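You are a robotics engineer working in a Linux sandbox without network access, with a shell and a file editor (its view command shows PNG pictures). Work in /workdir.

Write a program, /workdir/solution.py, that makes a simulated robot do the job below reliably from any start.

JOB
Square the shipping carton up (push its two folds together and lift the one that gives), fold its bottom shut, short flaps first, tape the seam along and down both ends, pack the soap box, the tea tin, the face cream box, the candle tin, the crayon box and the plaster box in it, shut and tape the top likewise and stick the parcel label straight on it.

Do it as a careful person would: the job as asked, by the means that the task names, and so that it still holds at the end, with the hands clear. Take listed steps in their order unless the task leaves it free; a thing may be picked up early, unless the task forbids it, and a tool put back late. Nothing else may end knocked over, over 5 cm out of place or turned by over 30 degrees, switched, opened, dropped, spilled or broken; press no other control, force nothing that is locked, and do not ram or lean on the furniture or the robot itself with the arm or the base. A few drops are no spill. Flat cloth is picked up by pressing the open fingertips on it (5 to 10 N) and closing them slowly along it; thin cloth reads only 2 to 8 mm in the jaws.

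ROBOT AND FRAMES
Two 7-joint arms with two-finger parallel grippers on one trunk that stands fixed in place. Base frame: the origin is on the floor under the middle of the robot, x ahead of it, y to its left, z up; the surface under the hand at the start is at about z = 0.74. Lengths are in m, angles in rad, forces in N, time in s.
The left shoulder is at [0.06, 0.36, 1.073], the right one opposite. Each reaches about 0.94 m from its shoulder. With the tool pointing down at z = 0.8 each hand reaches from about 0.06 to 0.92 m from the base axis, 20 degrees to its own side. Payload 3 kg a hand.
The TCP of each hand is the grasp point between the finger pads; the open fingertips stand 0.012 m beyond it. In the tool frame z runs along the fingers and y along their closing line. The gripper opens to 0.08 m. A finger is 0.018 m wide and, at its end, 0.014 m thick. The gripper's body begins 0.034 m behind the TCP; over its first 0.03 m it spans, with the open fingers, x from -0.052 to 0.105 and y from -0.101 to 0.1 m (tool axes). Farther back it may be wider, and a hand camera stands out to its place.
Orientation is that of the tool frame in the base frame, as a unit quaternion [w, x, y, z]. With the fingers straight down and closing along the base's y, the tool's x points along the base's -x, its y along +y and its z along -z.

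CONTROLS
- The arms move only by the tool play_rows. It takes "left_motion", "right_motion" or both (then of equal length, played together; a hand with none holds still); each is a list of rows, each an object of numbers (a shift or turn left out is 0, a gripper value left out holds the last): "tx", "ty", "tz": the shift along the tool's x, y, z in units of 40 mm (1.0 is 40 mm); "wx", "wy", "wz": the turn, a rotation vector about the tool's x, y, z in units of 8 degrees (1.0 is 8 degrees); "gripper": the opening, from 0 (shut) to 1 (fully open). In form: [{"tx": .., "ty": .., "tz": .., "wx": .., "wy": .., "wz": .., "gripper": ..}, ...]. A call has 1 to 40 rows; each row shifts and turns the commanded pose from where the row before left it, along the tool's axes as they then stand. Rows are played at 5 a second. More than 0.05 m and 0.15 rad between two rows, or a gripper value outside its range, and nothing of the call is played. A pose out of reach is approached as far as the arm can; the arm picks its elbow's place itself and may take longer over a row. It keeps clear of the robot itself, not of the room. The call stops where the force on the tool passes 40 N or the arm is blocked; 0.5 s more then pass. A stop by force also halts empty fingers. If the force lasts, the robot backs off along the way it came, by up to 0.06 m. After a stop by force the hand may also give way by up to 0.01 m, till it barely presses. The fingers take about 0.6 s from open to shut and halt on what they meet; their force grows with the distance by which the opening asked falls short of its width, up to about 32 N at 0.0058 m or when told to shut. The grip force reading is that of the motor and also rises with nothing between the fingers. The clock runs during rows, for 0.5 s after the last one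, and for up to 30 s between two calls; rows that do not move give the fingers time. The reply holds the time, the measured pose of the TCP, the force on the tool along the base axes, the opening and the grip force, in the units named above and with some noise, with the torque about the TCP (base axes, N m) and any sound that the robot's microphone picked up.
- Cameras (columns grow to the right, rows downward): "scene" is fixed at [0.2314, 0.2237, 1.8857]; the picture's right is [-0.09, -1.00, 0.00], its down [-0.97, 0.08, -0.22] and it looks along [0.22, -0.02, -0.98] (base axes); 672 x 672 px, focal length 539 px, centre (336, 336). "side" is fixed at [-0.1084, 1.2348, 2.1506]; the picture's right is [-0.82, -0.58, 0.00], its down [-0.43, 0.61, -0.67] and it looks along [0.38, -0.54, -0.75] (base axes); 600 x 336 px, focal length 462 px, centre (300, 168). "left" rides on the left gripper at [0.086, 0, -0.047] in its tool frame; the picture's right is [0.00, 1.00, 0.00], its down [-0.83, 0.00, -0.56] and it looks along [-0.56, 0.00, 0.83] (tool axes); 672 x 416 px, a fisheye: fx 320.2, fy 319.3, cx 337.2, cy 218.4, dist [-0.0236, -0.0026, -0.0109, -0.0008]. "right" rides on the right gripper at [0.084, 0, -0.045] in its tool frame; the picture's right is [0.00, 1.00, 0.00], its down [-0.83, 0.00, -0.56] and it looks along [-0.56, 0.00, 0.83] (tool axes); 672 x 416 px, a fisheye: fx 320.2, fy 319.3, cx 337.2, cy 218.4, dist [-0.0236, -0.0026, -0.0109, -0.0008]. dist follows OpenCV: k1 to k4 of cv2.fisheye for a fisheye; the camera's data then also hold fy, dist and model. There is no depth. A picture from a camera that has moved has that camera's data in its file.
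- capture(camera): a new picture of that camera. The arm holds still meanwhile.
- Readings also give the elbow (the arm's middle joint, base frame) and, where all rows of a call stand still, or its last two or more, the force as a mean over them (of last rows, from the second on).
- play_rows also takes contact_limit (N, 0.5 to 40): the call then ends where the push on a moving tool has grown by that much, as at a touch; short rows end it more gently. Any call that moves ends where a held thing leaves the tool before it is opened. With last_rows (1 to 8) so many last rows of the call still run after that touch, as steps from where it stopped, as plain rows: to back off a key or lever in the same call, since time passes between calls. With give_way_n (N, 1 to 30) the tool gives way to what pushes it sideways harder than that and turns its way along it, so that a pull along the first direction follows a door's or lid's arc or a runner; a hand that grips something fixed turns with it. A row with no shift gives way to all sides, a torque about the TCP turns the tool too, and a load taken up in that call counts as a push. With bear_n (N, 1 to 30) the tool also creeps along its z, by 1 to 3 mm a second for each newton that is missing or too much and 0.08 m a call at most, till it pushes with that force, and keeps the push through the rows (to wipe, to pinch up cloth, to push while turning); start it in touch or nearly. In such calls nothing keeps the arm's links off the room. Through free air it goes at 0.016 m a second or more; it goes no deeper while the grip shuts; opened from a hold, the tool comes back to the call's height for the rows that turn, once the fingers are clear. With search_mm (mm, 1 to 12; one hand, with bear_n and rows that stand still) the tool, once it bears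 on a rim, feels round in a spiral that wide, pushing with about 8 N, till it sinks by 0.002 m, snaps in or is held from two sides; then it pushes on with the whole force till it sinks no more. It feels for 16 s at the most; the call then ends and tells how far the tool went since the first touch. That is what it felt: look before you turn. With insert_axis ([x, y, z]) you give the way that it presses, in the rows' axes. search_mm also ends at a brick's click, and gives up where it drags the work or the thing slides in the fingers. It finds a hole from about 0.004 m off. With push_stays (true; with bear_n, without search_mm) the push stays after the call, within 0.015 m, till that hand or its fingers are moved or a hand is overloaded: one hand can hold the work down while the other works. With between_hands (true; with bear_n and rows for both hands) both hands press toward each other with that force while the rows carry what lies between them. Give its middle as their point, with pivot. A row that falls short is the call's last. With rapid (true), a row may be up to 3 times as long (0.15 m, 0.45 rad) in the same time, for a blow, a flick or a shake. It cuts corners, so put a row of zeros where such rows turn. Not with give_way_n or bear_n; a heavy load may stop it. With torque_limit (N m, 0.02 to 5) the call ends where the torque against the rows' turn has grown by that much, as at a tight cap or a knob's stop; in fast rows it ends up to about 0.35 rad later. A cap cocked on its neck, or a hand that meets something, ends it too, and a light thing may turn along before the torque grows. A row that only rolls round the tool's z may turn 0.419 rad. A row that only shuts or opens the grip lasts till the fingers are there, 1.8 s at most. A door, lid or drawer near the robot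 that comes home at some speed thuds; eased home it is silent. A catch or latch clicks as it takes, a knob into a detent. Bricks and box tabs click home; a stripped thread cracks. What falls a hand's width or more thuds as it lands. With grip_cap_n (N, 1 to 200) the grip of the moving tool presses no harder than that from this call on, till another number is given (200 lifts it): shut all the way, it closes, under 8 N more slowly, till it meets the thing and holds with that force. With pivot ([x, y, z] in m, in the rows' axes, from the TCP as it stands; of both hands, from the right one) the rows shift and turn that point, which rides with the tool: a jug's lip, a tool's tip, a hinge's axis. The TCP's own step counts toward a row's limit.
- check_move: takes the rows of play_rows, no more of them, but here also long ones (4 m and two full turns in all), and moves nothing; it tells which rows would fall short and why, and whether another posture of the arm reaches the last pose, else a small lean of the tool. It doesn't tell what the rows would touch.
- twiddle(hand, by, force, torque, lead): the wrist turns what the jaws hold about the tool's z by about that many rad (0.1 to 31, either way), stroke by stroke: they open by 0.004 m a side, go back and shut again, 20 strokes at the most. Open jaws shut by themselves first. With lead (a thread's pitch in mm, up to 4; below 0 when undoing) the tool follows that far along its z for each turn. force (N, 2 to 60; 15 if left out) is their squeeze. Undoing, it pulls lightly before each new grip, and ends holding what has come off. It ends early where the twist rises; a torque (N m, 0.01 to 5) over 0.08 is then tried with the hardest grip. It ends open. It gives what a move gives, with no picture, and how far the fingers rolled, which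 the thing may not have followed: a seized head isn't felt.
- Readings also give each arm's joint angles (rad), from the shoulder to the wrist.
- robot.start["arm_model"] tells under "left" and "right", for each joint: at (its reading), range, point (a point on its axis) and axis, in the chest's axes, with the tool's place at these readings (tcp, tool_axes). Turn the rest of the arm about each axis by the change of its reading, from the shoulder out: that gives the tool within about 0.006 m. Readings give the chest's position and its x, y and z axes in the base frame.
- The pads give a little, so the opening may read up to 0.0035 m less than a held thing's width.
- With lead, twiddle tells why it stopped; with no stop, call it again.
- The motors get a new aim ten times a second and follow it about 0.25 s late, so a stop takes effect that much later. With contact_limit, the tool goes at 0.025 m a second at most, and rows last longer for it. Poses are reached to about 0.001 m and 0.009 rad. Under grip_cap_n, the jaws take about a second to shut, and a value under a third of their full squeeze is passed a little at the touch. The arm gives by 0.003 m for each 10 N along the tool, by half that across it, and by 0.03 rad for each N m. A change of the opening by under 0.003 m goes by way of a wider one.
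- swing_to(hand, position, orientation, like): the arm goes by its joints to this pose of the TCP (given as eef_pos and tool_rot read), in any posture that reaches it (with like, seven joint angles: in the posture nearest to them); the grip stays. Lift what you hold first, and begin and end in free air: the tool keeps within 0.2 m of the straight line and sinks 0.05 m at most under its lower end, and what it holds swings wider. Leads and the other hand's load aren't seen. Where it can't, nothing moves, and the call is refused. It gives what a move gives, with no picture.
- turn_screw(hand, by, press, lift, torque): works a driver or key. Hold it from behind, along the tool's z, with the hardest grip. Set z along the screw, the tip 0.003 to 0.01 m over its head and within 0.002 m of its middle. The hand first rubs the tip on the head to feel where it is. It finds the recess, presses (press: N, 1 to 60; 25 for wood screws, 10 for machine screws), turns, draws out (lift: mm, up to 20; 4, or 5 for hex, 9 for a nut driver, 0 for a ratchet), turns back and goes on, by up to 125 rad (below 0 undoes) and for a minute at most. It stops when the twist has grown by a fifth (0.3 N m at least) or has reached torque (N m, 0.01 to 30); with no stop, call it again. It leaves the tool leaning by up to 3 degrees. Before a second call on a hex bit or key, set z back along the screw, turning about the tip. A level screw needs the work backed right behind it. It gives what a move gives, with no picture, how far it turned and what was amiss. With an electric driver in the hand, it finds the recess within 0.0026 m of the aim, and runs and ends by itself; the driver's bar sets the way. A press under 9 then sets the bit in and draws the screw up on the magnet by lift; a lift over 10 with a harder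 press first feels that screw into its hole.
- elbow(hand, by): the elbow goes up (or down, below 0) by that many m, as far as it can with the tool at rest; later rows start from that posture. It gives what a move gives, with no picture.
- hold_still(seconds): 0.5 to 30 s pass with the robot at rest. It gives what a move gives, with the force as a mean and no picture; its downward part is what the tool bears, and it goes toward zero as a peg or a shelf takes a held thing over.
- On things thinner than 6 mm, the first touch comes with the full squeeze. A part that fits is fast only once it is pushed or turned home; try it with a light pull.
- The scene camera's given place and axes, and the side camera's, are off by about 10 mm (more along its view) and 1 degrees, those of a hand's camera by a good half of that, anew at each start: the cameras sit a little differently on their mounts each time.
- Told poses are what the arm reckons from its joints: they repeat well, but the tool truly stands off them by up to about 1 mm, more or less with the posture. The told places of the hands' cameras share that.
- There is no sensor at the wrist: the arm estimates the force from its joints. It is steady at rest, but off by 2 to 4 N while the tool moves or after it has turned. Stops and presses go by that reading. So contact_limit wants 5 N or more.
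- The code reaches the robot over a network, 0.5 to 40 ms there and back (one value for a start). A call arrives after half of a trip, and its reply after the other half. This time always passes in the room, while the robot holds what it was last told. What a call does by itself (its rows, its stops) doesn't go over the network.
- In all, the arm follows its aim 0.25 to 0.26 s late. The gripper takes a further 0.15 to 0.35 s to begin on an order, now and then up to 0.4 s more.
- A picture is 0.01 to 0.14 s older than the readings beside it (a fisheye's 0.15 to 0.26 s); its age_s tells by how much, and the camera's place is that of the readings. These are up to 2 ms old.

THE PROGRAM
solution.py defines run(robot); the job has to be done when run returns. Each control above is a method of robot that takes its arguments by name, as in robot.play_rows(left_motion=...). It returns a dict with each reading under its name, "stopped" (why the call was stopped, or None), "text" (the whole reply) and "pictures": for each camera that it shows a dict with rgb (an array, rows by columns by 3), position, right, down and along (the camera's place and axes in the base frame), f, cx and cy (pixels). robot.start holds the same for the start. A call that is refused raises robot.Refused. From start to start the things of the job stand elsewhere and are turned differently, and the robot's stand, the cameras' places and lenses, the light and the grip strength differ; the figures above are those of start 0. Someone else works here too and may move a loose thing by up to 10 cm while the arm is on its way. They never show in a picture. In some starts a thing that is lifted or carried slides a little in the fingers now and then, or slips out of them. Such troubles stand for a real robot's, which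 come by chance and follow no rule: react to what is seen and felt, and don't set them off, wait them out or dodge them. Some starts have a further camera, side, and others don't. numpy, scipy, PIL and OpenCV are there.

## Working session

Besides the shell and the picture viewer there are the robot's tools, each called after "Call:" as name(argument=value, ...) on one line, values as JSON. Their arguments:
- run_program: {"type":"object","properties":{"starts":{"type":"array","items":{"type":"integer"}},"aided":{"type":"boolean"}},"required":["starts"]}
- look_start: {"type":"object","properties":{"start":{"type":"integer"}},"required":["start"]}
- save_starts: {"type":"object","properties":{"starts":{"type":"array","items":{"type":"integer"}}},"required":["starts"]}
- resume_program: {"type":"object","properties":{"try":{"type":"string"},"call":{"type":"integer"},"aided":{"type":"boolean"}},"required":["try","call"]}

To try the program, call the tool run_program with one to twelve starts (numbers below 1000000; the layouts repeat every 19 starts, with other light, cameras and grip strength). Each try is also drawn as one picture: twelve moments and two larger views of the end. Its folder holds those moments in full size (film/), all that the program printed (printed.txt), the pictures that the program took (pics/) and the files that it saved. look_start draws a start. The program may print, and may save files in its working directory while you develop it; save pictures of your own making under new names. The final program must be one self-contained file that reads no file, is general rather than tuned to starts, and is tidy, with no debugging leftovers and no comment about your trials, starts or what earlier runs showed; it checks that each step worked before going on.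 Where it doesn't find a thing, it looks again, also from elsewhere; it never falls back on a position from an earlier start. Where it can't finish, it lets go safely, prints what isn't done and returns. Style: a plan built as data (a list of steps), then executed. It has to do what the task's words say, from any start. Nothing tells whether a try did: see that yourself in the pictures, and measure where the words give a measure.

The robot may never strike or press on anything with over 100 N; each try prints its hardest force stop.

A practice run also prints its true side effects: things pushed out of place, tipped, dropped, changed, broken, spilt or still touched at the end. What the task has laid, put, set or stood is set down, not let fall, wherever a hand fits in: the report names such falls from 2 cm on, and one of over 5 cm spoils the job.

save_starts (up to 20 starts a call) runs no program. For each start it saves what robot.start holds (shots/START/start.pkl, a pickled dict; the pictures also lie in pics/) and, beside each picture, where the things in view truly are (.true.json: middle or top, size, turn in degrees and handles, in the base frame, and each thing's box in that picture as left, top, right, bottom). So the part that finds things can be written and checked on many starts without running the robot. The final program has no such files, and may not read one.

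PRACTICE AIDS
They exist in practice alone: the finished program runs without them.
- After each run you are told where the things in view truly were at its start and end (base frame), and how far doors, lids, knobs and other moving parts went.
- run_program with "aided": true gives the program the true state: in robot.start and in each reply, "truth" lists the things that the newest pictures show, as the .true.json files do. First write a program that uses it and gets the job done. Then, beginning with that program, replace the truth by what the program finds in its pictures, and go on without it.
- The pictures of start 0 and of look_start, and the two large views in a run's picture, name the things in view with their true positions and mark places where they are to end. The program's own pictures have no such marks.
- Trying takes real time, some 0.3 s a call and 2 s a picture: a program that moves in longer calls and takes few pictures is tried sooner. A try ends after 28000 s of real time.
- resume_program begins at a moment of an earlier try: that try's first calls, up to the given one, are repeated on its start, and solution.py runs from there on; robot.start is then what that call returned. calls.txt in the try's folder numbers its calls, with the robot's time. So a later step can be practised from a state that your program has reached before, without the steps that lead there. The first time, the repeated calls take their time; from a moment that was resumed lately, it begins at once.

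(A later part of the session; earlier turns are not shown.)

```bash
cd /workdir; for f in build dev/wrap.py dev/aid.py dev/exe.py dev/res dev/lg dev/sub.py dev/dry.py dev/dryall dev/fake.py dev/load.py dev/mont.py; do echo "#### $f"; cat $f; done; cat /tmp/x.py
```

```text
#### build
#!/bin/bash
# build [dev parts...] -> solution.py
cd /workdir; cat src/*.py "$@" > solution.py; python3 -m py_compile solution.py && rm -rf __pycache__ && wc -l solution.py
#### dev/wrap.py


# ============================================================ dev only
import builtins, pickle, time, traceback, base64, zlib
np.set_printoptions(suppress=True, linewidth=200, precision=4)
def print(*a, **k):
    with open('log.txt', 'a') as f: builtins.print(*a, file=f, **k)
def xyyaw(f): return f"({f[0,3]:.4f},{f[1,3]:.4f},{f[2,3]:.4f},{yaw_of(f):.1f})"
class Spy:
    """logs every call"""
    def __init__(self, robot, n=0):
        self._r, self.start, self.Refused = robot, robot.start, robot.Refused
        self.truth = {e['name']: e for e in robot.start.get('truth') or []}; self.last = robot.start; self.n = n; self.shots = 0
    def state(self):
        T = {n.replace('shipping carton', 'C'): e for n, e in self.truth.items()}
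        s = ' '.join(f"{''.join(w[0] for w in n.split()[1:])}={e['now']:.0f}" for n, e in sorted(T.items()) if 'now' in e and abs(e['now']) > .5)
        c = T.get('C')
        return s + (f" C{c['centre']} {c['yaw']:.0f}/{c['tilt']}" if c else '')
    def __getattr__(self, name):
        def call(**kw):
            r = getattr(self._r, name)(**kw); self.n += 1
            if r.get('truth'): self.truth = {e['name']: e for e in r['truth']}
            if name == 'capture': self.shots += 1; return r
            self.last = r
            hs = [h for h in HANDS if h + '_motion' in kw or kw.get('hand') == h] or HANDS
            rows = max([len(v) for k, v in kw.items() if k.endswith('_motion')] or [0])
            f = lambda v, n: ','.join(f'{x:.{n}f}' for x in v)
            print(f"  #{self.n} {name[:4]}{rows or ''} t={r['t']:.1f}", *[f"{h[0].upper()}({f(r[h + '_eef_pos'], 3)}) F({f(r[h + '_force'], 0)}) o{r[h + '_opening'] * 1000:.1f}{' M%.1f' % r[h + '_torque'][1] if .02 < r[h + '_opening'] < .029 else ''}" for h in hs], '|', self.state(),
                  *[l for l in r['text'].split('\n') if l.startswith('heard')], ('STOP ' + r['stopped'][:110]) if r['stopped'] else '')
            return r
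        return call
def room_from(table, tray, leaflet, gun, label):
    return {"table": [Box(table, (0, 0.6, -0.1), (0.8, -TABLE_WIDTH, 0))], **furniture(table), "tray": tray_boxes(tray), "leaflet": leaflet_boxes(leaflet), "gun": gun_boxes(gun), "feeder": feeder_boxes(label)}
#### dev/aid.py

# ---- truth in place of sight
SPY = None; JOB = None; SHOTS = []; USE = globals().get('USE', ())
def body_points(wall, ang):
    """name -> (centre, pivot) in the frame with the bottom's rim up"""
    c = Carton(pose(), 90 - wall, [ang.get(n + ' bottom flap', 0) for n in ('left', 'right', 'front', 'back')], [ang.get(n + ' top flap', 0) for n in ('left', 'right', 'front', 'back')])
    names = [f'{s} {p}' for s in ('left', 'right', 'front', 'back') for p in ('wall', 'bottom flap', 'top flap')]
    return c, {n: (apply(f, (0, 0, l / 2)), f[:3, 3]) for n, (f, h, l) in zip(names, c.panels())}
ANG = {}
def true_carton(truth, guess=None, raw=False):
    T = {(n[16:] or 'front wall'): e for n, e in truth.items() if n.startswith('shipping carton') and 'inside' not in n}
    for n, e in T.items():
        if 'now' in e: ANG['wall' if 'wall' in n else n] = 180 - e['now'] if n == 'back wall' else e['now']
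    c, P = body_points(ANG.get('wall', 90), ANG); a, b = [], []
    for n, e in T.items():
        a.append(P[n][0]); b.append(e['centre'])
        if 'flap' in n: a.append(P[n][1]); b.append(e['pivot'])
    a, b = np.array(a), np.array(b); R, rms = Rotation.align_vectors(b - b.mean(0), a - a.mean(0))
    c = c._replace(frame=pose(b.mean(0) - R.apply(a.mean(0)), R.as_matrix()))
    if c.frame[2, 2] < -.7 and not raw:
        c = Carton(c.frame @ shift(z=-HEIGHT) @ turn(Y, 180), -c.skew, [c.lower[k] for k in (1, 0, 2, 3)], [c.upper[k] for k in (1, 0, 2, 3)])
    return c
def true_flat(T):
    c = T.get('shipping carton inside')
    if 'shipping carton' in T: C = vec(*T['shipping carton']['centre'][:2]); yaw = T['shipping carton']['yaw']
    elif c: yaw = c['yaw']; C = vec(*c['top'][:2]) + vec(-sin(yaw), cos(yaw)) * 0.0445
    else:
        k = true_carton(T); yaw = yaw_of(k.frame); C = apply(list(k.panels())[6][0], (0, 0, HEIGHT / 2))[:2]
    if 'shipping carton back wall' in T:
        e = vec(*T['shipping carton back wall']['pivot'][:2]) - C; yaw = math.degrees(math.atan2(e[1], e[0]))
    return level(*C, TABLE, yaw)
def true_gun(T):
    e = T['blue tape gun']; return level(*e['handles'][0][:2], GUN_HEIGHT, e['yaw'])
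def true_label(T):
    e = T['parcel label']; return level(*e['centre'], wrap(e['yaw'] + 90, 180))
def true_items(T):
    return {i: level(*T[i.name]['centre'][:2], T[i.name]['foot_top_z'][0], T[i.name]['yaw']) for i in ITEMS if i.name in T}
def show_carton(c): return f"{xyyaw(c.frame if abs(c.frame[2, 0]) < .7 else c.frame @ turn(Z, -90))} tilt {np.degrees(np.arcsin(np.sort(np.abs(c.frame[2, :3]))[:2])).round(1)} skew {c.skew:.1f} {np.round(c.upper)} {np.round(c.lower)}"
def record(kind, views, *args):
    SHOTS.append(dict(kind=kind, step=STEP, views=[(v.hand, v.number, v.frame, v.balls) for v in views], wood=JOB.eyes.wood, args=[tuple(a) if isinstance(a, tuple) else a for a in args], truth=dict(SPY.truth), ang=dict(ANG)))
    pickle.dump(SHOTS, open('shots.pkl', 'wb'))
_view_init = View.__init__
def _init(self, picture, hand, balls):
    _view_init(self, picture, hand, balls); self.number, self.balls = SPY.shots if SPY else 0, balls
View.__init__ = _init
REAL = {n: globals().get(n) for n in ('find_carton', 'find_flat_near', 'find_gun_near', 'find_label_near', 'find_items')}
def find_carton(views, guess):
    c = true_carton(SPY.truth)
    if np.trace(c.frame[:3, :2].T @ guess.frame[:3, :2]) < 0: c = Carton(c.frame @ turn(Z, 180), c.skew, *[[a[k] for k in (1, 0, 3, 2)] for a in c[2:]])
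    record('carton', views, guess, c); print('CARTON guess', show_carton(guess)); print('       truth', show_carton(c))
    k = np.argmax(np.abs(c.frame[2, :3])); up = c.frame[:3, k] * np.sign(c.frame[2, k])
    return c._replace(frame=pose((*c.frame[:2, 3], guess.frame[2, 3] if k != 2 else min((UPRIGHT_RIM, UPTURNED_RIM), key=lambda z: abs(z - c.frame[2, 3]))), Rotation.align_vectors([Z], [up])[0].as_matrix() @ c.frame[:3, :3]))
def find_flat_near(views, guess):
    f = true_flat(SPY.truth); record('flat', views, guess); print('FLAT guess', xyyaw(guess), 'truth', xyyaw(f)); return f
def find_gun_near(views, guess):
    f = true_gun(SPY.truth); record('gun', views, guess); print('GUN guess', xyyaw(guess), 'truth', xyyaw(f)); return f
def find_label_near(views, guess):
    f = true_label(SPY.truth); record('label', views, guess); print('LABEL guess', xyyaw(guess), 'truth', xyyaw(f)); return f
def find_items(views, tray):
    f = true_items(SPY.truth); record('items', views, tray)
    print('ITEMS', *[i.name[:4] + xyyaw(p if not JOB.carton or norm(p[:2, 3] - JOB.carton.frame[:2, 3]) > .14 else inv(JOB.carton.frame) @ p) + f"t{SPY.truth[i.name]['tilt']}" for i, p in f.items()]); return f
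#### dev/exe.py

def state_of(job):
    d = {k: tuple(v) if isinstance(v, Carton) else v for k, v in vars(job).items() if k not in ('rig', 'eyes')}
    return dict(job=d, aim=job.rig.aim, load=job.rig.load, room={n: [(b.frame, b.half) for b in bs] for n, bs in job.rig.room.items()}, eyes={k: v for k, v in vars(job.eyes).items() if k != 'rig'}, ang=ANG)
def restore(job, s):
    vars(job).update(s['job']); job.carton = job.carton and Carton(*job.carton); job.rig.aim, job.rig.load = s['aim'], s['load']
    job.rig.room = {n: [Box(f, -h, h) for f, h in bs] for n, bs in s['room'].items()}; vars(job.eyes).update(s['eyes']); ANG.update(s['ang'])
def run(robot):
    global SPY, JOB, STEP
    SPY = Spy(robot); JOB = job = Job(SPY); states = {}; first = 0
    if 'RESUME' in globals():
        first, SPY.n, s = pickle.loads(zlib.decompress(base64.b64decode(RESUME))); restore(job, pickle.loads(s))
    for STEP, step in list(enumerate(PLAN))[first:globals().get('LAST', 99) + 1]:
        states[STEP] = (STEP, SPY.n, pickle.dumps(state_of(job))); pickle.dump(states, open('states.pkl', 'wb'))
        print(f'== {STEP} {step.title} (call {SPY.n}, cpu {time.process_time():.0f}, {time.strftime("%H:%M:%S")})')
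        try: step.action(job, *step.arguments)
        except Exception:
            print(traceback.format_exc()); builtins.print('failed at', STEP, step.title, traceback.format_exc()[-200:])
            for c in ('scene', 'left', 'right'): SPY.capture(camera=c)
            return
#### dev/res
#!/bin/bash
# res run_dir first_step last_step [extra parts] -> solution.py for resume_program
cd /workdir; d=$1; k=$2; last=$3; shift 3
python3 - <<P
import pickle, zlib, base64
e = pickle.load(open('runs/$d/states.pkl', 'rb'))[$k]
open('/tmp/resume.py', 'w').write(f"RESUME = {base64.b64encode(zlib.compress(pickle.dumps(e)))!r}\nLAST = $last\n"); print('call', e[1])
P
./build dev/wrap.py dev/aid.py dev/exe.py /tmp/resume.py "$@"
#### dev/lg
#!/bin/bash
# lg run_glob first last : compact log of steps
for d in /workdir/runs/$1*; do echo "--- $(basename $d)"; awk -v a=${2:-0} -v b=${3:-99} '/^== /{k=$2} k>=a&&k<=b' $d/log.txt | grep -v '^ *[~^]*$' | grep -v "${4:-hold t=}" | sed -e 's/\([^0-9]\)0\.\([0-9]\)/\1.\2/g; s/ bw=[0-9]*//; s/ rw=[0-9]*//; s/, /,/g; s/ (the readings.*//; s/  */ /g' | cut -c1-200; done
#### dev/sub.py
def sub(f, a, b):
    f = f if '/' in f else [p for p in __import__('glob').glob('/workdir/src/' + f + '_*.py')][0]
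    s = open(f).read(); assert s.count(a) == 1, (f, a, s.count(a)); open(f, 'w').write(s.replace(a, b))
def span(f, a, b, new):
    """replace from the start of a up to (not including) b"""
    f = f if '/' in f else [p for p in __import__('glob').glob('/workdir/src/' + f + '_*.py')][0]
    s = open(f).read(); assert s.count(a) == 1, (f, a, s.count(a)); i = s.index(a); j = s.index(b, i + 1) if b else len(s); open(f, 'w').write(s[:i] + new + s[j:])
#### dev/dry.py
"""dry.py [-v] starts: the plan on a kinematic robot, with things where they are expected"""
import sys, os; sys.path.insert(0, '/workdir/dev'); from fake import Fake
exec(open('/workdir/dev/load.py').read())
LAY = pickle.load(open('/workdir/dev/layouts.pkl', 'rb')); V = '-v' in sys.argv
def layout(n):
    if n in FOUND: return FOUND[n]
    T = LAY[n]; k = T.get('labelled carton'); lf = T.get('carton leaflet')
    exec(open('/workdir/dev/aid.py').read().split('def show_carton')[0], globals())
    it = true_items(T); tray = level(*np.mean([p[:2, 3] for p in it.values()], 0), .745, yaw_of(it[SOAP]) - 4)
    return dict(table=shift(*TABLES[n], TABLE), tray=tray, leaflet=level(*LEAF[n]), gun=true_gun(T), label=true_label(T), flat=true_flat(T))
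def dry(n):
    f = layout(n); T = LAY[n]; worst = {}; cur = [None]
    def watch(s, e):
        for h, err in e.items():
            b = job.rig.arms[h].balls(s.q[h][None], np.concatenate([hand_balls(s.op[h]), job.rig.load[h] * (1, 1, 1, .4 if h == 'left' else 1)]))[0]
            o = HANDS[h == 'left']; ob = job.rig.arms[o].balls(s.q[o][None], np.concatenate([hand_balls(s.op[o]), job.rig.load[o]]))[0]
            vals = {h[0] + ' miss': .004 - np.max(err), 'arms': spacing(b, ob) - .005, **{h[0] + ' ' + k: clearance(b[12:], v) + (.003 if k == 'table' else 0 if k == 'items' else -.005) for k, v in job.rig.room.items() if v and k != 'carton' and not (k == 'tray' and 'pack' in cur[0]) and not (k == 'gun' and 'tape gun' in cur[0] and 'reach' not in cur[0]) and not (k == 'feeder' and 'label' in cur[0])}}
            for k, v in vals.items():
                if v < worst.get(k, (0,))[0]:
                    own = job.rig.arms[h].owner + [7] * 99; tag = ''
                    if k == 'arms': i, j = np.unravel_index((norm(b[:, None, :3] - ob[:, :3], axis=-1) - b[:, None, 3] - ob[:, 3]).argmin(), (len(b), len(ob))); tag = f'{h[0]}{own[i]}-{own[j]}'
                    elif 'miss' not in k: tag = own[12 + np.min([x.distance(b[12:, :3]) - b[12:, 3] for x in job.rig.room[k[2:]]], 0).argmin()]
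                    worst[k] = (round(float(v), 3), tag, *[fr.lineno for fr in traceback.extract_stack() if 'h_job' in fr.filename])
    r = Fake(n, watch); job = Job(r)
    job.eyes.snap = lambda *h: job.rig.wait() or [0, 0]; job.eyes.calibrate = lambda v: 0
    items = {i: level(*T[i.name]['centre'][:2], TRAY_FLOOR, T[i.name]['yaw']) for i in ITEMS}
    same = lambda v, g, *a, **k: g
    globals().update(TopView=lambda *a: 0, find_table=lambda t: f['table'], find_tray=lambda t: f['tray'], find_leaflet=lambda t: f['leaflet'], find_gun=lambda v, *a: f['gun'], find_label=lambda v, *a: f['label'], find_flat=lambda v: [f['flat']],
                     find_flat_near=same, find_gun_near=same, find_label_near=same, find_carton=same, find_items=lambda *a: items)
    jaws = job.rig.jaws; way0 = job.rig.way
    def way(h, *a):
        w = way0(h, *a)
        if '-w' in sys.argv and (w.swings or w.strain > .03): print('    way', h, [fr.lineno for fr in traceback.extract_stack() if 'h_job' in fr.filename], f'strain {w.strain:.2f}', 'SWING' if w.swings else '', w.trail[0].round(2), w.trail[-1].round(2))
        return w
    job.rig.way = way
    def fake_jaws(h, o):
        if o == 0: o = .022 if 'take' in cur[0] else step.arguments[0].size[1] if 'pack' in cur[0] else .003 if 'bring' in cur[0] else 0
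        return jaws(h, o)
    job.rig.jaws = fake_jaws
    for k, step in enumerate(PLAN):
        cur[0] = step.title; worst.clear(); t, sw, c = r.t, r.swings, time.process_time()
        try: step.action(job, *step.arguments); msg = ''
        except Trouble as e: msg = 'TROUBLE ' + str(e) + ' @' + str([fr.lineno for fr in traceback.extract_tb(sys.exc_info()[2]) if 'h_job' in fr.filename])
        bad = {k: v for k, v in worst.items() if v[0] < -.002}
        if V or bad or msg: print(n, k, step.title, f't={r.t - t:.0f} swings={r.swings - sw} cpu={time.process_time() - c:.1f}', bad or '', msg, xyyaw(job.carton.frame if job.carton else job.flat))
        if msg: break
    print(n, f'total t={r.t:.0f} swings={r.swings} calls={r.calls}', 'edge', f['table'][0, 3].round(2), 'work', xyyaw(job.work_spot()), flush=True)
    return job
if __name__ == '__main__':
    for n in [int(a) for a in sys.argv[1:] if a[0] != '-']: job = dry(n)
#### dev/dryall
#!/bin/bash
export OMP_NUM_THREADS=1; cd /workdir; A=(); B=(); k=0
for s in "$@"; do if [ $((k%2)) = 0 ]; then A+=($s); else B+=($s); fi; k=$((k+1)); done
python3 dev/dry.py ${A[@]} > /tmp/w/o1 2>&1 & python3 dev/dry.py ${B[@]} > /tmp/w/o2 2>&1; wait; cat /tmp/w/o1 /tmp/w/o2 | cut -c1-200
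#### dev/fake.py
"""kinematic stand-in for the robot"""
import sys; sys.path.insert(0, '/workdir/dev')
import kin, numpy as np, pickle
from scipy.spatial.transform import Rotation as Rot
class Fake:
    class Refused(Exception): pass
    def __init__(s, n, watch=None):
        s.start = pickle.load(open(f'/workdir/shots/{n}/start.pkl', 'rb')); s.t = 0; s.watch = watch; s.swings = 0; s.calls = 0
        s.start['truth'] = list(pickle.load(open('/workdir/dev/layouts.pkl', 'rb'))[n].values())
        s.q = {h: np.array(s.start[h + '_joint angles']) for h in ('left', 'right')}; s.op = {h: .08 for h in s.q}; s.aim = {}
        for h in s.q:
            w, x, y, z = s.start[h + '_tool_rot']; s.aim[h] = kin.pose(s.start[h + '_eef_pos'], Rot.from_quat([x, y, z, w]).as_matrix())
            s.q[h] = kin.ik(h, s.q[h], s.aim[h])[0]
    def reply(s):
        r = dict(t=s.t, stopped=None, text='heard: rip, snap'); s.calls += 1
        for h, q in s.q.items():
            T = kin.frames(h, q)[7]; x, y, z, w = Rot.from_matrix(T[:3, :3]).as_quat()
            r.update({h + '_eef_pos': T[:3, 3].tolist(), h + '_tool_rot': [w, x, y, z], h + '_force': [0, 0, 0], h + '_torque': [0, 0, 0], h + '_opening': s.op[h], h + '_joint angles': q.tolist()})
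        return r
    def play_rows(s, left_motion=None, right_motion=None, **kw):
        M = {h: m for h, m in (('left', left_motion), ('right', right_motion)) if m is not None}
        assert len({len(m) for m in M.values()}) == 1 and all(1 <= len(m) <= 40 for m in M.values())
        for k in range(len(list(M.values())[0])):
            e = {}
            for h, m in M.items():
                v = np.array([m[k].get(n, 0) for n in 'tx ty tz wx wy wz'.split()]); p, w = v[:3] * .04, np.radians(v[3:] * 8)
                assert kw.get('rapid') or np.linalg.norm(p) <= .05 and np.linalg.norm(w) <= .15, (p, w)
                s.aim[h] = s.aim[h] @ kin.pose(p, Rot.from_rotvec(w).as_matrix())
                if 'gripper' in m[k]: assert 0 <= m[k]['gripper'] <= 1; s.op[h] = m[k]['gripper'] * .08
                s.q[h], e[h] = kin.ik(h, s.q[h], s.aim[h])
            s.t += .2
            if s.watch: s.watch(s, e)
        s.t += .55
        return s.reply()
    def hold_still(s, seconds): s.t += seconds; return s.reply()
    def capture(s, camera): return dict(pictures={camera: s.start['pictures'].get(camera)})
    def swing_to(s, hand, position, orientation, like=None):
        w, x, y, z = orientation; s.aim[hand] = kin.pose(position, Rot.from_quat([x, y, z, w]).as_matrix())
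        q = kin.ik(hand, like, s.aim[hand])[0]; s.swings += 1
        for s.q[hand] in np.linspace(s.q[hand], q, 15):
            if s.watch: s.watch(s, {hand: 0})
        s.t += 4
        return s.reply()
#### dev/load.py
import glob, pickle, sys, time
for f in sorted(glob.glob('/workdir/src/*.py')) + ['/workdir/dev/wrap.py']:
    exec(compile(open(f).read(), f, 'exec'))
print = builtins.print
FOUND = {s: dict(zip('table tray leaflet gun label flat'.split(), f)) if not isinstance(f, dict) else f for s, f in pickle.load(open('/workdir/dev/found.pkl', 'rb')).items()}
START = pickle.load(open('/workdir/shots/0/start.pkl', 'rb'))
#### dev/mont.py
#!/usr/bin/env python3
"""mont.py out cols scale gamma files..."""
import sys, numpy as np
from PIL import Image, ImageDraw
out,cols,sc,gam=sys.argv[1],int(sys.argv[2]),float(sys.argv[3]),float(sys.argv[4])
ims=[]
for f in sys.argv[5:]:
    crop=None
    if ':' in f: f,c=f.split(':'); crop=tuple(map(int,c.split(',')))
    im=Image.open(f).convert('RGB')
    if crop: im=im.crop(crop)
    im=im.resize((int(im.width*sc),int(im.height*sc)),Image.LANCZOS)
    im=Image.fromarray((255*(np.asarray(im)/255.)**gam).astype('uint8'))
    ImageDraw.Draw(im).text((3,3),f.split('/')[-1],fill=(255,255,0)); ims.append(im)
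w=max(i.width for i in ims);h=max(i.height for i in ims)
W=Image.new('RGB',(w*min(cols,len(ims)),h*((len(ims)+cols-1)//cols)))
for i,im in enumerate(ims): W.paste(im,(w*(i%cols),h*(i//cols)))
W.save('/workdir/pics/'+out+'.png')
def ex(job):
    rig, frame = job.rig, job.carton.frame
    def gun():
        SPY.capture(camera='right'); e = SPY.truth.get('blue tape gun')
        if e:
            c, h = apply(inv(frame), [e['centre'], e['handles'][0]]); a = math.degrees(math.atan2(c[0] - h[0], h[2] - c[2])) - 10.25
            r = h + .235 * vec(sin(a), 0, -cos(a)) - .033 * vec(cos(a), 0, sin(a))
            print('   lean', round(a, 1), 'roller', r.round(4), np.round(rig.reply['right_torque'], 2), rig.reply['right_gripper_force'], 'in tool', *apply(inv(rig.tool('right')), [e['handles'][0], e['centre']]).round(4))
    gun(); rig.reach(right=frame @ TAPE_TRACK); gun()
    rig.go(right=frame @ TAPE_APPROACH, speed=0.1); gun()
    for p in TAPE_CLIMB:
        rig.go(right=frame @ p, speed=0.04, spin=25); gun()
    SPY.capture(camera='side')
PLAN[8] = Step('ex', ex)
```

```bash
cd /workdir && mkdir -p /tmp/w && dev/dryall 12 8 && dev/res 046_start12 12 27
```

```text
12 total t=533 swings=11 calls=307 edge 0.4 work (0.5090,0.0890,0.7400,-2.0)
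8 6 fold the bottom's long flaps t=31 swings=2 cpu=3.7 {'arms': (-0.003, 'r4-7', 267)}  (0.4332,0.1536,0.9280,7.0)
8 total t=543 swings=16 calls=312 edge 0.35 work (0.4332,0.1536,0.7400,7.0)
call 153
1679 solution.py
```

Call:
resume_program(try="046_start12", call=153, aided=true)

```text
start 12: the program ran to its end; ended at 509 s after 155 calls; force stops 0; side effects: parcel back top is still touched; parcel front top is still touched; picture: runs/048_start12/film.png
truly, at the start (base frame, m): shipping carton middle [0.573, 0.151, 0.742], turned -93.0 degrees; soap box middle [0.839, 0.378, 0.758], turned 170.0 degrees; shipping carton inside top [0.529, 0.153, 0.828], turned -93.0 degrees; tea tin middle [0.741, 0.399, 0.765], turned -173.0 degrees; face cream box middle [0.643, 0.421, 0.765], turned 163.0 degrees; candle tin middle [0.857, 0.461, 0.761], turned 132.0 degrees; crayon box middle [0.76, 0.483, 0.754], turned 165.0 degrees; plaster box middle [0.662, 0.505, 0.757], turned 171.0 degrees; parcel label middle [0.641, -0.369, 0.815], turned -101.0 degrees; shipping carton back bottom flap middle [0.47, -0.013, 0.752], turned to 0.0 degrees (shut 90.0, open 0.0); shipping carton back wall middle [0.563, -0.019, 0.752], turned to 178.0 degrees (shut 90.0, open 0.0); shipping carton left bottom flap middle [0.485, 0.191, 0.749], turned to 0.0 degrees (shut 90.0, open 0.0); shipping carton left wall middle [0.575, 0.186, 0.749], turned to 2.0 degrees (shut 90.0, open 0.0); shipping carton back top flap middle [0.657, -0.024, 0.752], turned to 0.0 degrees (shut 90.0, open 0.0); shipping carton front bottom flap middle [0.48, 0.156, 0.742], turned to 0.0 degrees (shut 90.0, open 0.0); blue tape gun middle [0.586, -0.202, 0.769], turned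 -9.0 degrees
truly, at the end (base frame, m): shipping carton middle [0.509, 0.167, 0.792], turned -2.0 degrees; soap box middle [0.422, 0.043, 0.761], turned 89.0 degrees; shipping carton inside top [0.506, 0.08, 0.748], turned -2.0 degrees; tea tin middle [0.599, 0.114, 0.768], turned 117.0 degrees; face cream box middle [0.423, 0.119, 0.768], turned 88.0 degrees; candle tin middle [0.511, 0.117, 0.76], turned 134.0 degrees; crayon box middle [0.596, 0.039, 0.757], turned 88.0 degrees; plaster box middle [0.511, 0.041, 0.756], turned 88.0 degrees; parcel label middle [0.641, -0.369, 0.815], turned -101.0 degrees; shipping carton left top flap middle [0.43, 0.084, 0.839], turned to 90.0 degrees (shut 90.0, open 0.0); shipping carton front top flap middle [0.507, 0.123, 0.843], turned to 90.3 degrees (shut 90.0, open 0.0); shipping carton back top flap middle [0.51, 0.036, 0.843], turned to 90.3 degrees (shut 90.0, open 0.0); shipping carton left wall middle [0.387, 0.084, 0.792], turned to 87.8 degrees (shut 90.0, open 0.0); shipping carton left bottom flap middle [0.43, 0.084, 0.745], turned to 89.7 degrees (shut 90.0, open 0.0); shipping carton back wall middle [0.509, -0.007, 0.792], turned to 92.2 degrees (shut 90.0, open 0.0); shipping carton front bottom flap middle [0.507, 0.123, 0.742], turned to 90.0 degrees (shut 90.0, open 0.0)
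truly, parts that move: shipping carton back bottom flap turns from 90 (shut) to 0 (open) degrees: 0 at the start, -0.9 to 90.3 on the way, 90 at the end; shipping carton back wall turns from 90 (shut) to 0 (open) degrees: 178 at the start, 45 to 178 on the way, 92.2 at the end; shipping carton left bottom flap turns from 90 (shut) to 0 (open) degrees: 0 at the start, 0 to 128.4 on the way, 89.7 at the end; shipping carton left wall turns from 90 (shut) to 0 (open) degrees: 2 at the start, 2 to 135.1 on the way, 87.8 at the end; shipping carton back top flap turns from 90 (shut) to 0 (open) degrees: 0 at the start, -89.7 to 90.3 on the way, 90.3 at the end; shipping carton front bottom flap turns from 90 (shut) to 0 (open) degrees: 0 at the start, -2.3 to 90.3 on the way, 90 at the end; shipping carton front top flap turns from 90 (shut) to 0 (open) degrees: 0 at the start, -89.9 to 90.3 on the way, 90.3 at the end; shipping carton left top flap turns from 90 (shut) to 0 (open) degrees: 0 at the start, -92.5 to 118.6 on the way, 90 at the end
failed at 24 take the tape gun aw(f)); return f
  File "solution.py", line 1629, in true_gun
    e = T['blue tape gun']; return level(*e['handles'][0][:2], GUN_HEIGHT, e['yaw'])
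        ~^^^^^^^^^^^^^^^^^
KeyError: 'blue tape gun'
```

```bash
cd /workdir && dev/lg 048 12 24 | sed 's/|.*\/90//' | cut -c1-170 | grep -v '^ #[0-9]* play[0-9]* t=[0-9.]* [LR]([^)]*) F(-\?[0-6],-\?[0-6],-\?[0-6]) o[0-9.]* *$'
```

```text
--- 048_start12
== 12 spread the top's short flaps (call 153,cpu 1,04:09:26)
 #154 play6 t=257.9 L(.654,.083,.953) F(2,2,0) o79.8 R(.362,.096,.953) F(2,4,-2) o80.1  
 #155 play13 t=261.1 L(.724,.080,.855) F(-0,-2,4) o80.1 R(.295,.098,.855) F(6,4,3) o80.1  
 #157 play6 t=265.1 L(.708,.082,.973) F(3,-1,-1) o79.8 R(.311,.098,.973) F(2,5,-2) o80.1  
 #158 play7 t=267.0 L(.429,.229,1.052) F(4,-1,-2) o79.8 R(.431,-.049,1.052) F(1,4,-2) o80.1  
CARTON guess (.5089,.0889,.8438,-2.0) tilt [0. 0.] skew -2.2 [-46. -45. -1. 1.] [90. 90. 90. 90.]
 truth (.5079,.0884,.8435,-2.7) tilt [.1 .1] skew -2.2 [-49. -49. -1. 1.] [90. 90. 90. 90.]
== 13 spread the top's long flaps (call 161,cpu 1,04:09:45)
 #162 play20 t=273.8 L(.512,.201,.955) F(-1,-1,-1) o79.8 R(.504,-.026,.955) F(-0,2,0) o80.1  
 #163 play13 t=277.0 L(.515,.270,.857) F(1,-1,5) o79.8 R(.501,-.093,.857) F(-3,-3,7) o79.6  
 #165 play6 t=280.2 L(.514,.254,.976) F(0,-0,-2) o79.8 R(.502,-.077,.974) F(0,0,0) o80.1  
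 #166 play8 t=282.3 L(.427,.227,1.052) F(2,0,-0) o79.8 R(.430,-.050,1.052) F(3,4,-1) o80.1  
CARTON guess (.5079,.0884,.8438,-2.7) tilt [0. 0.] skew -2.2 [-49. -49. -47. -46.] [90. 90. 90. 90.]
 truth (.5078,.0876,.8435,-2.7) tilt [0. .1] skew -2.2 [-49. -49. -48. -48.] [90. 90. 90. 90.]
== 14 pack the soap box (call 169,cpu 1,04:10:04)
 #170 play9 t=285.9 L(.720,.454,.942) F(0,-1,-1) o79.8 R(.394,-.112,1.123) F(1,3,-1) o80.1  
ITEMS soap(.8390,.3780,.7440,170.0)t0 tea (.7410,.3990,.7440,-173.0)t0 face(.6430,.4210,.7440,163.0)t0 cand(.8570,.4610,.7440,132.0)t0 cray(.7600,.4830,.7440,165.0)t0 pla
 #180 play1 t=300.1 L(.480,.059,.767) F(0,0,-0) o47.8  STOP stopped in row 1 (left hand): the force on the tool changed by as much as
== 15 pack the tea tin (call 186,cpu 2,04:10:42)
 #187 play10 t=310.5 L(.721,.454,.943) F(-3,0,0) o60.1 R(.394,-.112,1.123) F(1,3,-2) o80.1  
ITEMS soap(-.0870,-.0396,-.0968,91.7)t0 tea (.7410,.3990,.7440,-173.0)t0 face(.6430,.4210,.7440,163.0)t0 cand(.8570,.4610,.7440,132.0)t0 cray(.7600,.4830,.7440,165.0)t0 p
 #197 play1 t=324.6 L(.535,.117,.782) F(1,-1,1) o48.9  STOP stopped in row 1 (left hand): the force on the tool changed by as much as was a
== 16 pack the face cream box (call 203,cpu 2,04:11:20)
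 #204 play10 t=335.3 L(.720,.453,.944) F(-1,-1,-1) o61.6 R(.394,-.112,1.123) F(1,3,-2) o80.1  
ITEMS soap(-.0870,-.0396,-.0968,91.7)t0 tea (.0876,.0375,-.0968,119.7)t0 face(.6430,.4210,.7440,163.0)t0 cand(.8570,.4610,.7440,132.0)t0 cray(.7600,.4830,.7440,165.0)t0 p
 #214 play1 t=348.2 L(.483,.119,.784) F(-0,-1,1) o47.8  STOP stopped in row 1 (left hand): the force on the tool changed by as much a
== 17 pack the candle tin (call 220,cpu 3,04:11:55)
 #221 play10 t=358.9 L(.720,.455,.941) F(-2,-0,-2) o59.8 R(.394,-.112,1.123) F(2,4,-1) o80.1  
ITEMS soap(-.0870,-.0396,-.0968,91.7)t0 tea (.0876,.0375,-.0968,119.7)t0 face(-.0866,.0375,-.0968,89.7)t0 cand(.8570,.4610,.7440,132.0)t0 cray(.7600,.4830,.7440,165.0)t0 
== 18 pack the crayon box (call 233,cpu 3,04:12:24)
 #234 play10 t=381.0 L(.720,.454,.940) F(-3,2,-4) o64.5 R(.394,-.112,1.123) F(3,3,-2) o80.1  
ITEMS soap(-.0870,-.0396,-.0968,91.7)t0 tea (.0876,.0375,-.0968,119.7)t0 face(-.0866,.0375,-.0968,89.7)t0 cand(-.0005,.0385,-.0998,135.7)t0 cray(.7600,.4830,.7440,165.0)t
 #244 play1 t=396.2 L(.532,.058,.762) F(1,1,2) o44.7  STOP stopped in row 1 (left hand): the force on the tool changed by as much as was as
== 19 pack the plaster box (call 250,cpu 3,04:13:03)
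 #251 play10 t=408.2 L(.720,.454,.940) F(-3,2,-1) o56.9 R(.393,-.113,1.123) F(2,3,-2) o80.1  
ITEMS soap(-.0900,-.0388,-.0968,90.7)t0 tea (.0836,.0374,-.0968,118.7)t0 face(-.0906,.0373,-.0968,89.7)t0 cand(-.0035,.0383,-.0998,135.7)t0 cray(.0851,-.0377,-.0968,89.7)
== 20 set the top's short flaps upright (call 263,cpu 4,04:13:33)
 #264 play7 t=427.7 L(.760,.072,.927) F(-0,-1,-0) o79.8 R(.255,.103,.927) F(2,3,-4) o80.1  
 #265 play8 t=429.9 L(.660,.077,.898) F(2,-3,2) o79.6 R(.357,.098,.898) F(2,4,-1) o79.8  
 #267 play7 t=433.3 L(.708,.075,.987) F(-1,-1,-2) o79.8 R(.308,.100,.988) F(3,4,-4) o80.1  
 #268 play7 t=436.0 L(.427,.226,1.051) F(-1,-0,-2) o79.8 R(.430,-.051,1.052) F(1,3,-1) o80.1  
CARTON guess (.5078,.0876,.8438,-2.7) tilt [0. 0.] skew -2.2 [-10. -9. -48. -48.] [90. 90. 90. 90.]
 truth (.5075,.0874,.8436,-3.2) tilt [0. .1] skew -2.2 [ 6. 6. -47. -48.] [90. 90. 90. 90.]
== 21 set the top's long flaps upright (call 271,cpu 4,04:13:50)
 #272 play17 t=442.0 L(.519,.308,.928) F(-2,-1,-2) o79.8 R(.496,-.133,.929) F(-1,-0,0) o80.1  
 #273 play8 t=444.2 L(.515,.232,.910) F(-4,24,3) o75.7 R(.501,-.058,.912) F(-2,-22,2) o76.2  
 #275 play6 t=448.1 L(.516,.249,.989) F(-2,-1,-2) o79.8 R(.500,-.073,.992) F(-2,0,0) o80.1  
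 #276 play8 t=450.3 L(.427,.226,1.050) F(-0,-1,-2) o79.8 R(.429,-.051,1.052) F(2,4,-1) o80.1  
CARTON guess (.5075,.0874,.8438,-3.2) tilt [0. 0.] skew -2.2 [ 6. 6. -21. -21.] [90. 90. 90. 90.]
 truth (.5080,.0870,.8436,-2.9) tilt [0. 0.] skew -2.2 [ 6. 6. -14. -14.] [90. 90. 90. 90.]
== 22 fold the top's short flaps (call 279,cpu 4,04:14:08)
 #280 play7 t=458.8 L(.695,.076,.955) F(-0,-1,-1) o79.8 R(.323,.100,.956) F(1,5,-3) o80.1  
 #281 play33 t=465.9 L(.637,.078,.839) F(-0,-5,4) o79.8 R(.381,.094,.840) F(3,0,2) o80.1  
 #283 play6 t=469.9 L(.648,.077,.953) F(1,-1,-1) o79.8 R(.369,.097,.954) F(1,6,-2) o80.1  
 #284 play6 t=471.6 L(.428,.226,1.050) F(0,-0,-0) o79.8 R(.430,-.051,1.052) F(2,2,-2) o80.1  
CARTON guess (.5080,.0870,.8438,-2.9) tilt [0. 0.] skew -2.2 [ 63. 63. -14. -14.] [90. 90. 90. 90.]
 truth (.5086,.0793,.8434,-2.3) tilt [0. .1] skew -2.2 [ 64. 65. -14. -14.] [90. 90. 90. 90.]
== 23 fold the top's long flaps (call 287,cpu 9,04:14:37)
 #288 swin t=478.6 R(.581,-.084,.956) F(3,4,-3) o80.1  
 #291 play6 t=486.1 L(.508,.069,.856) F(-7,-2,-2) o79.8 R(.582,-.060,.938) F(3,6,-3) o.0  
 #293 play3 t=489.9 L(.509,.100,.976) F(-7,-0,-4) o79.8  
 #294 play6 t=491.7 R(.587,.057,.863) F(1,5,9) o.0  
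 #297 play1 t=499.8 L(.449,.082,.857) F(-6,5,16) o60.6  
CARTON guess (.5086,.0793,.8438,-2.3) tilt [0. 0.] skew -2.2 [90 90 90 90] [90. 90. 90. 90.]
 truth (.5091,.0796,.8433,-2.1) tilt [0. .1] skew -2.2 [90. 65. 90. 90.] [90. 90. 90. 90.]
== 24 take the tape gun (call 302,cpu 11,04:15:25)
Traceback (most recent call last):
 File "solution.py",line 1673,in run
 try: step.action(job,*step.arguments)
 File "solution.py",line 1398,in take_gun
 self.gun = self.gun_home = find_gun_near(self.eyes.snap("right"),self.gun)
 File "solution.py",line 1652,in find_gun_near
 f = true_gun(SPY.truth); record('gun',views,guess); print('GUN guess',xyyaw(guess),'truth',xyyaw(f)); return f
 File "solution.py",line 1629,in true_gun
 e = T['blue tape gun']; return level(*e['handles'][0][:2],GUN_HEIGHT,e['yaw'])
KeyError: 'blue tape gun'
```

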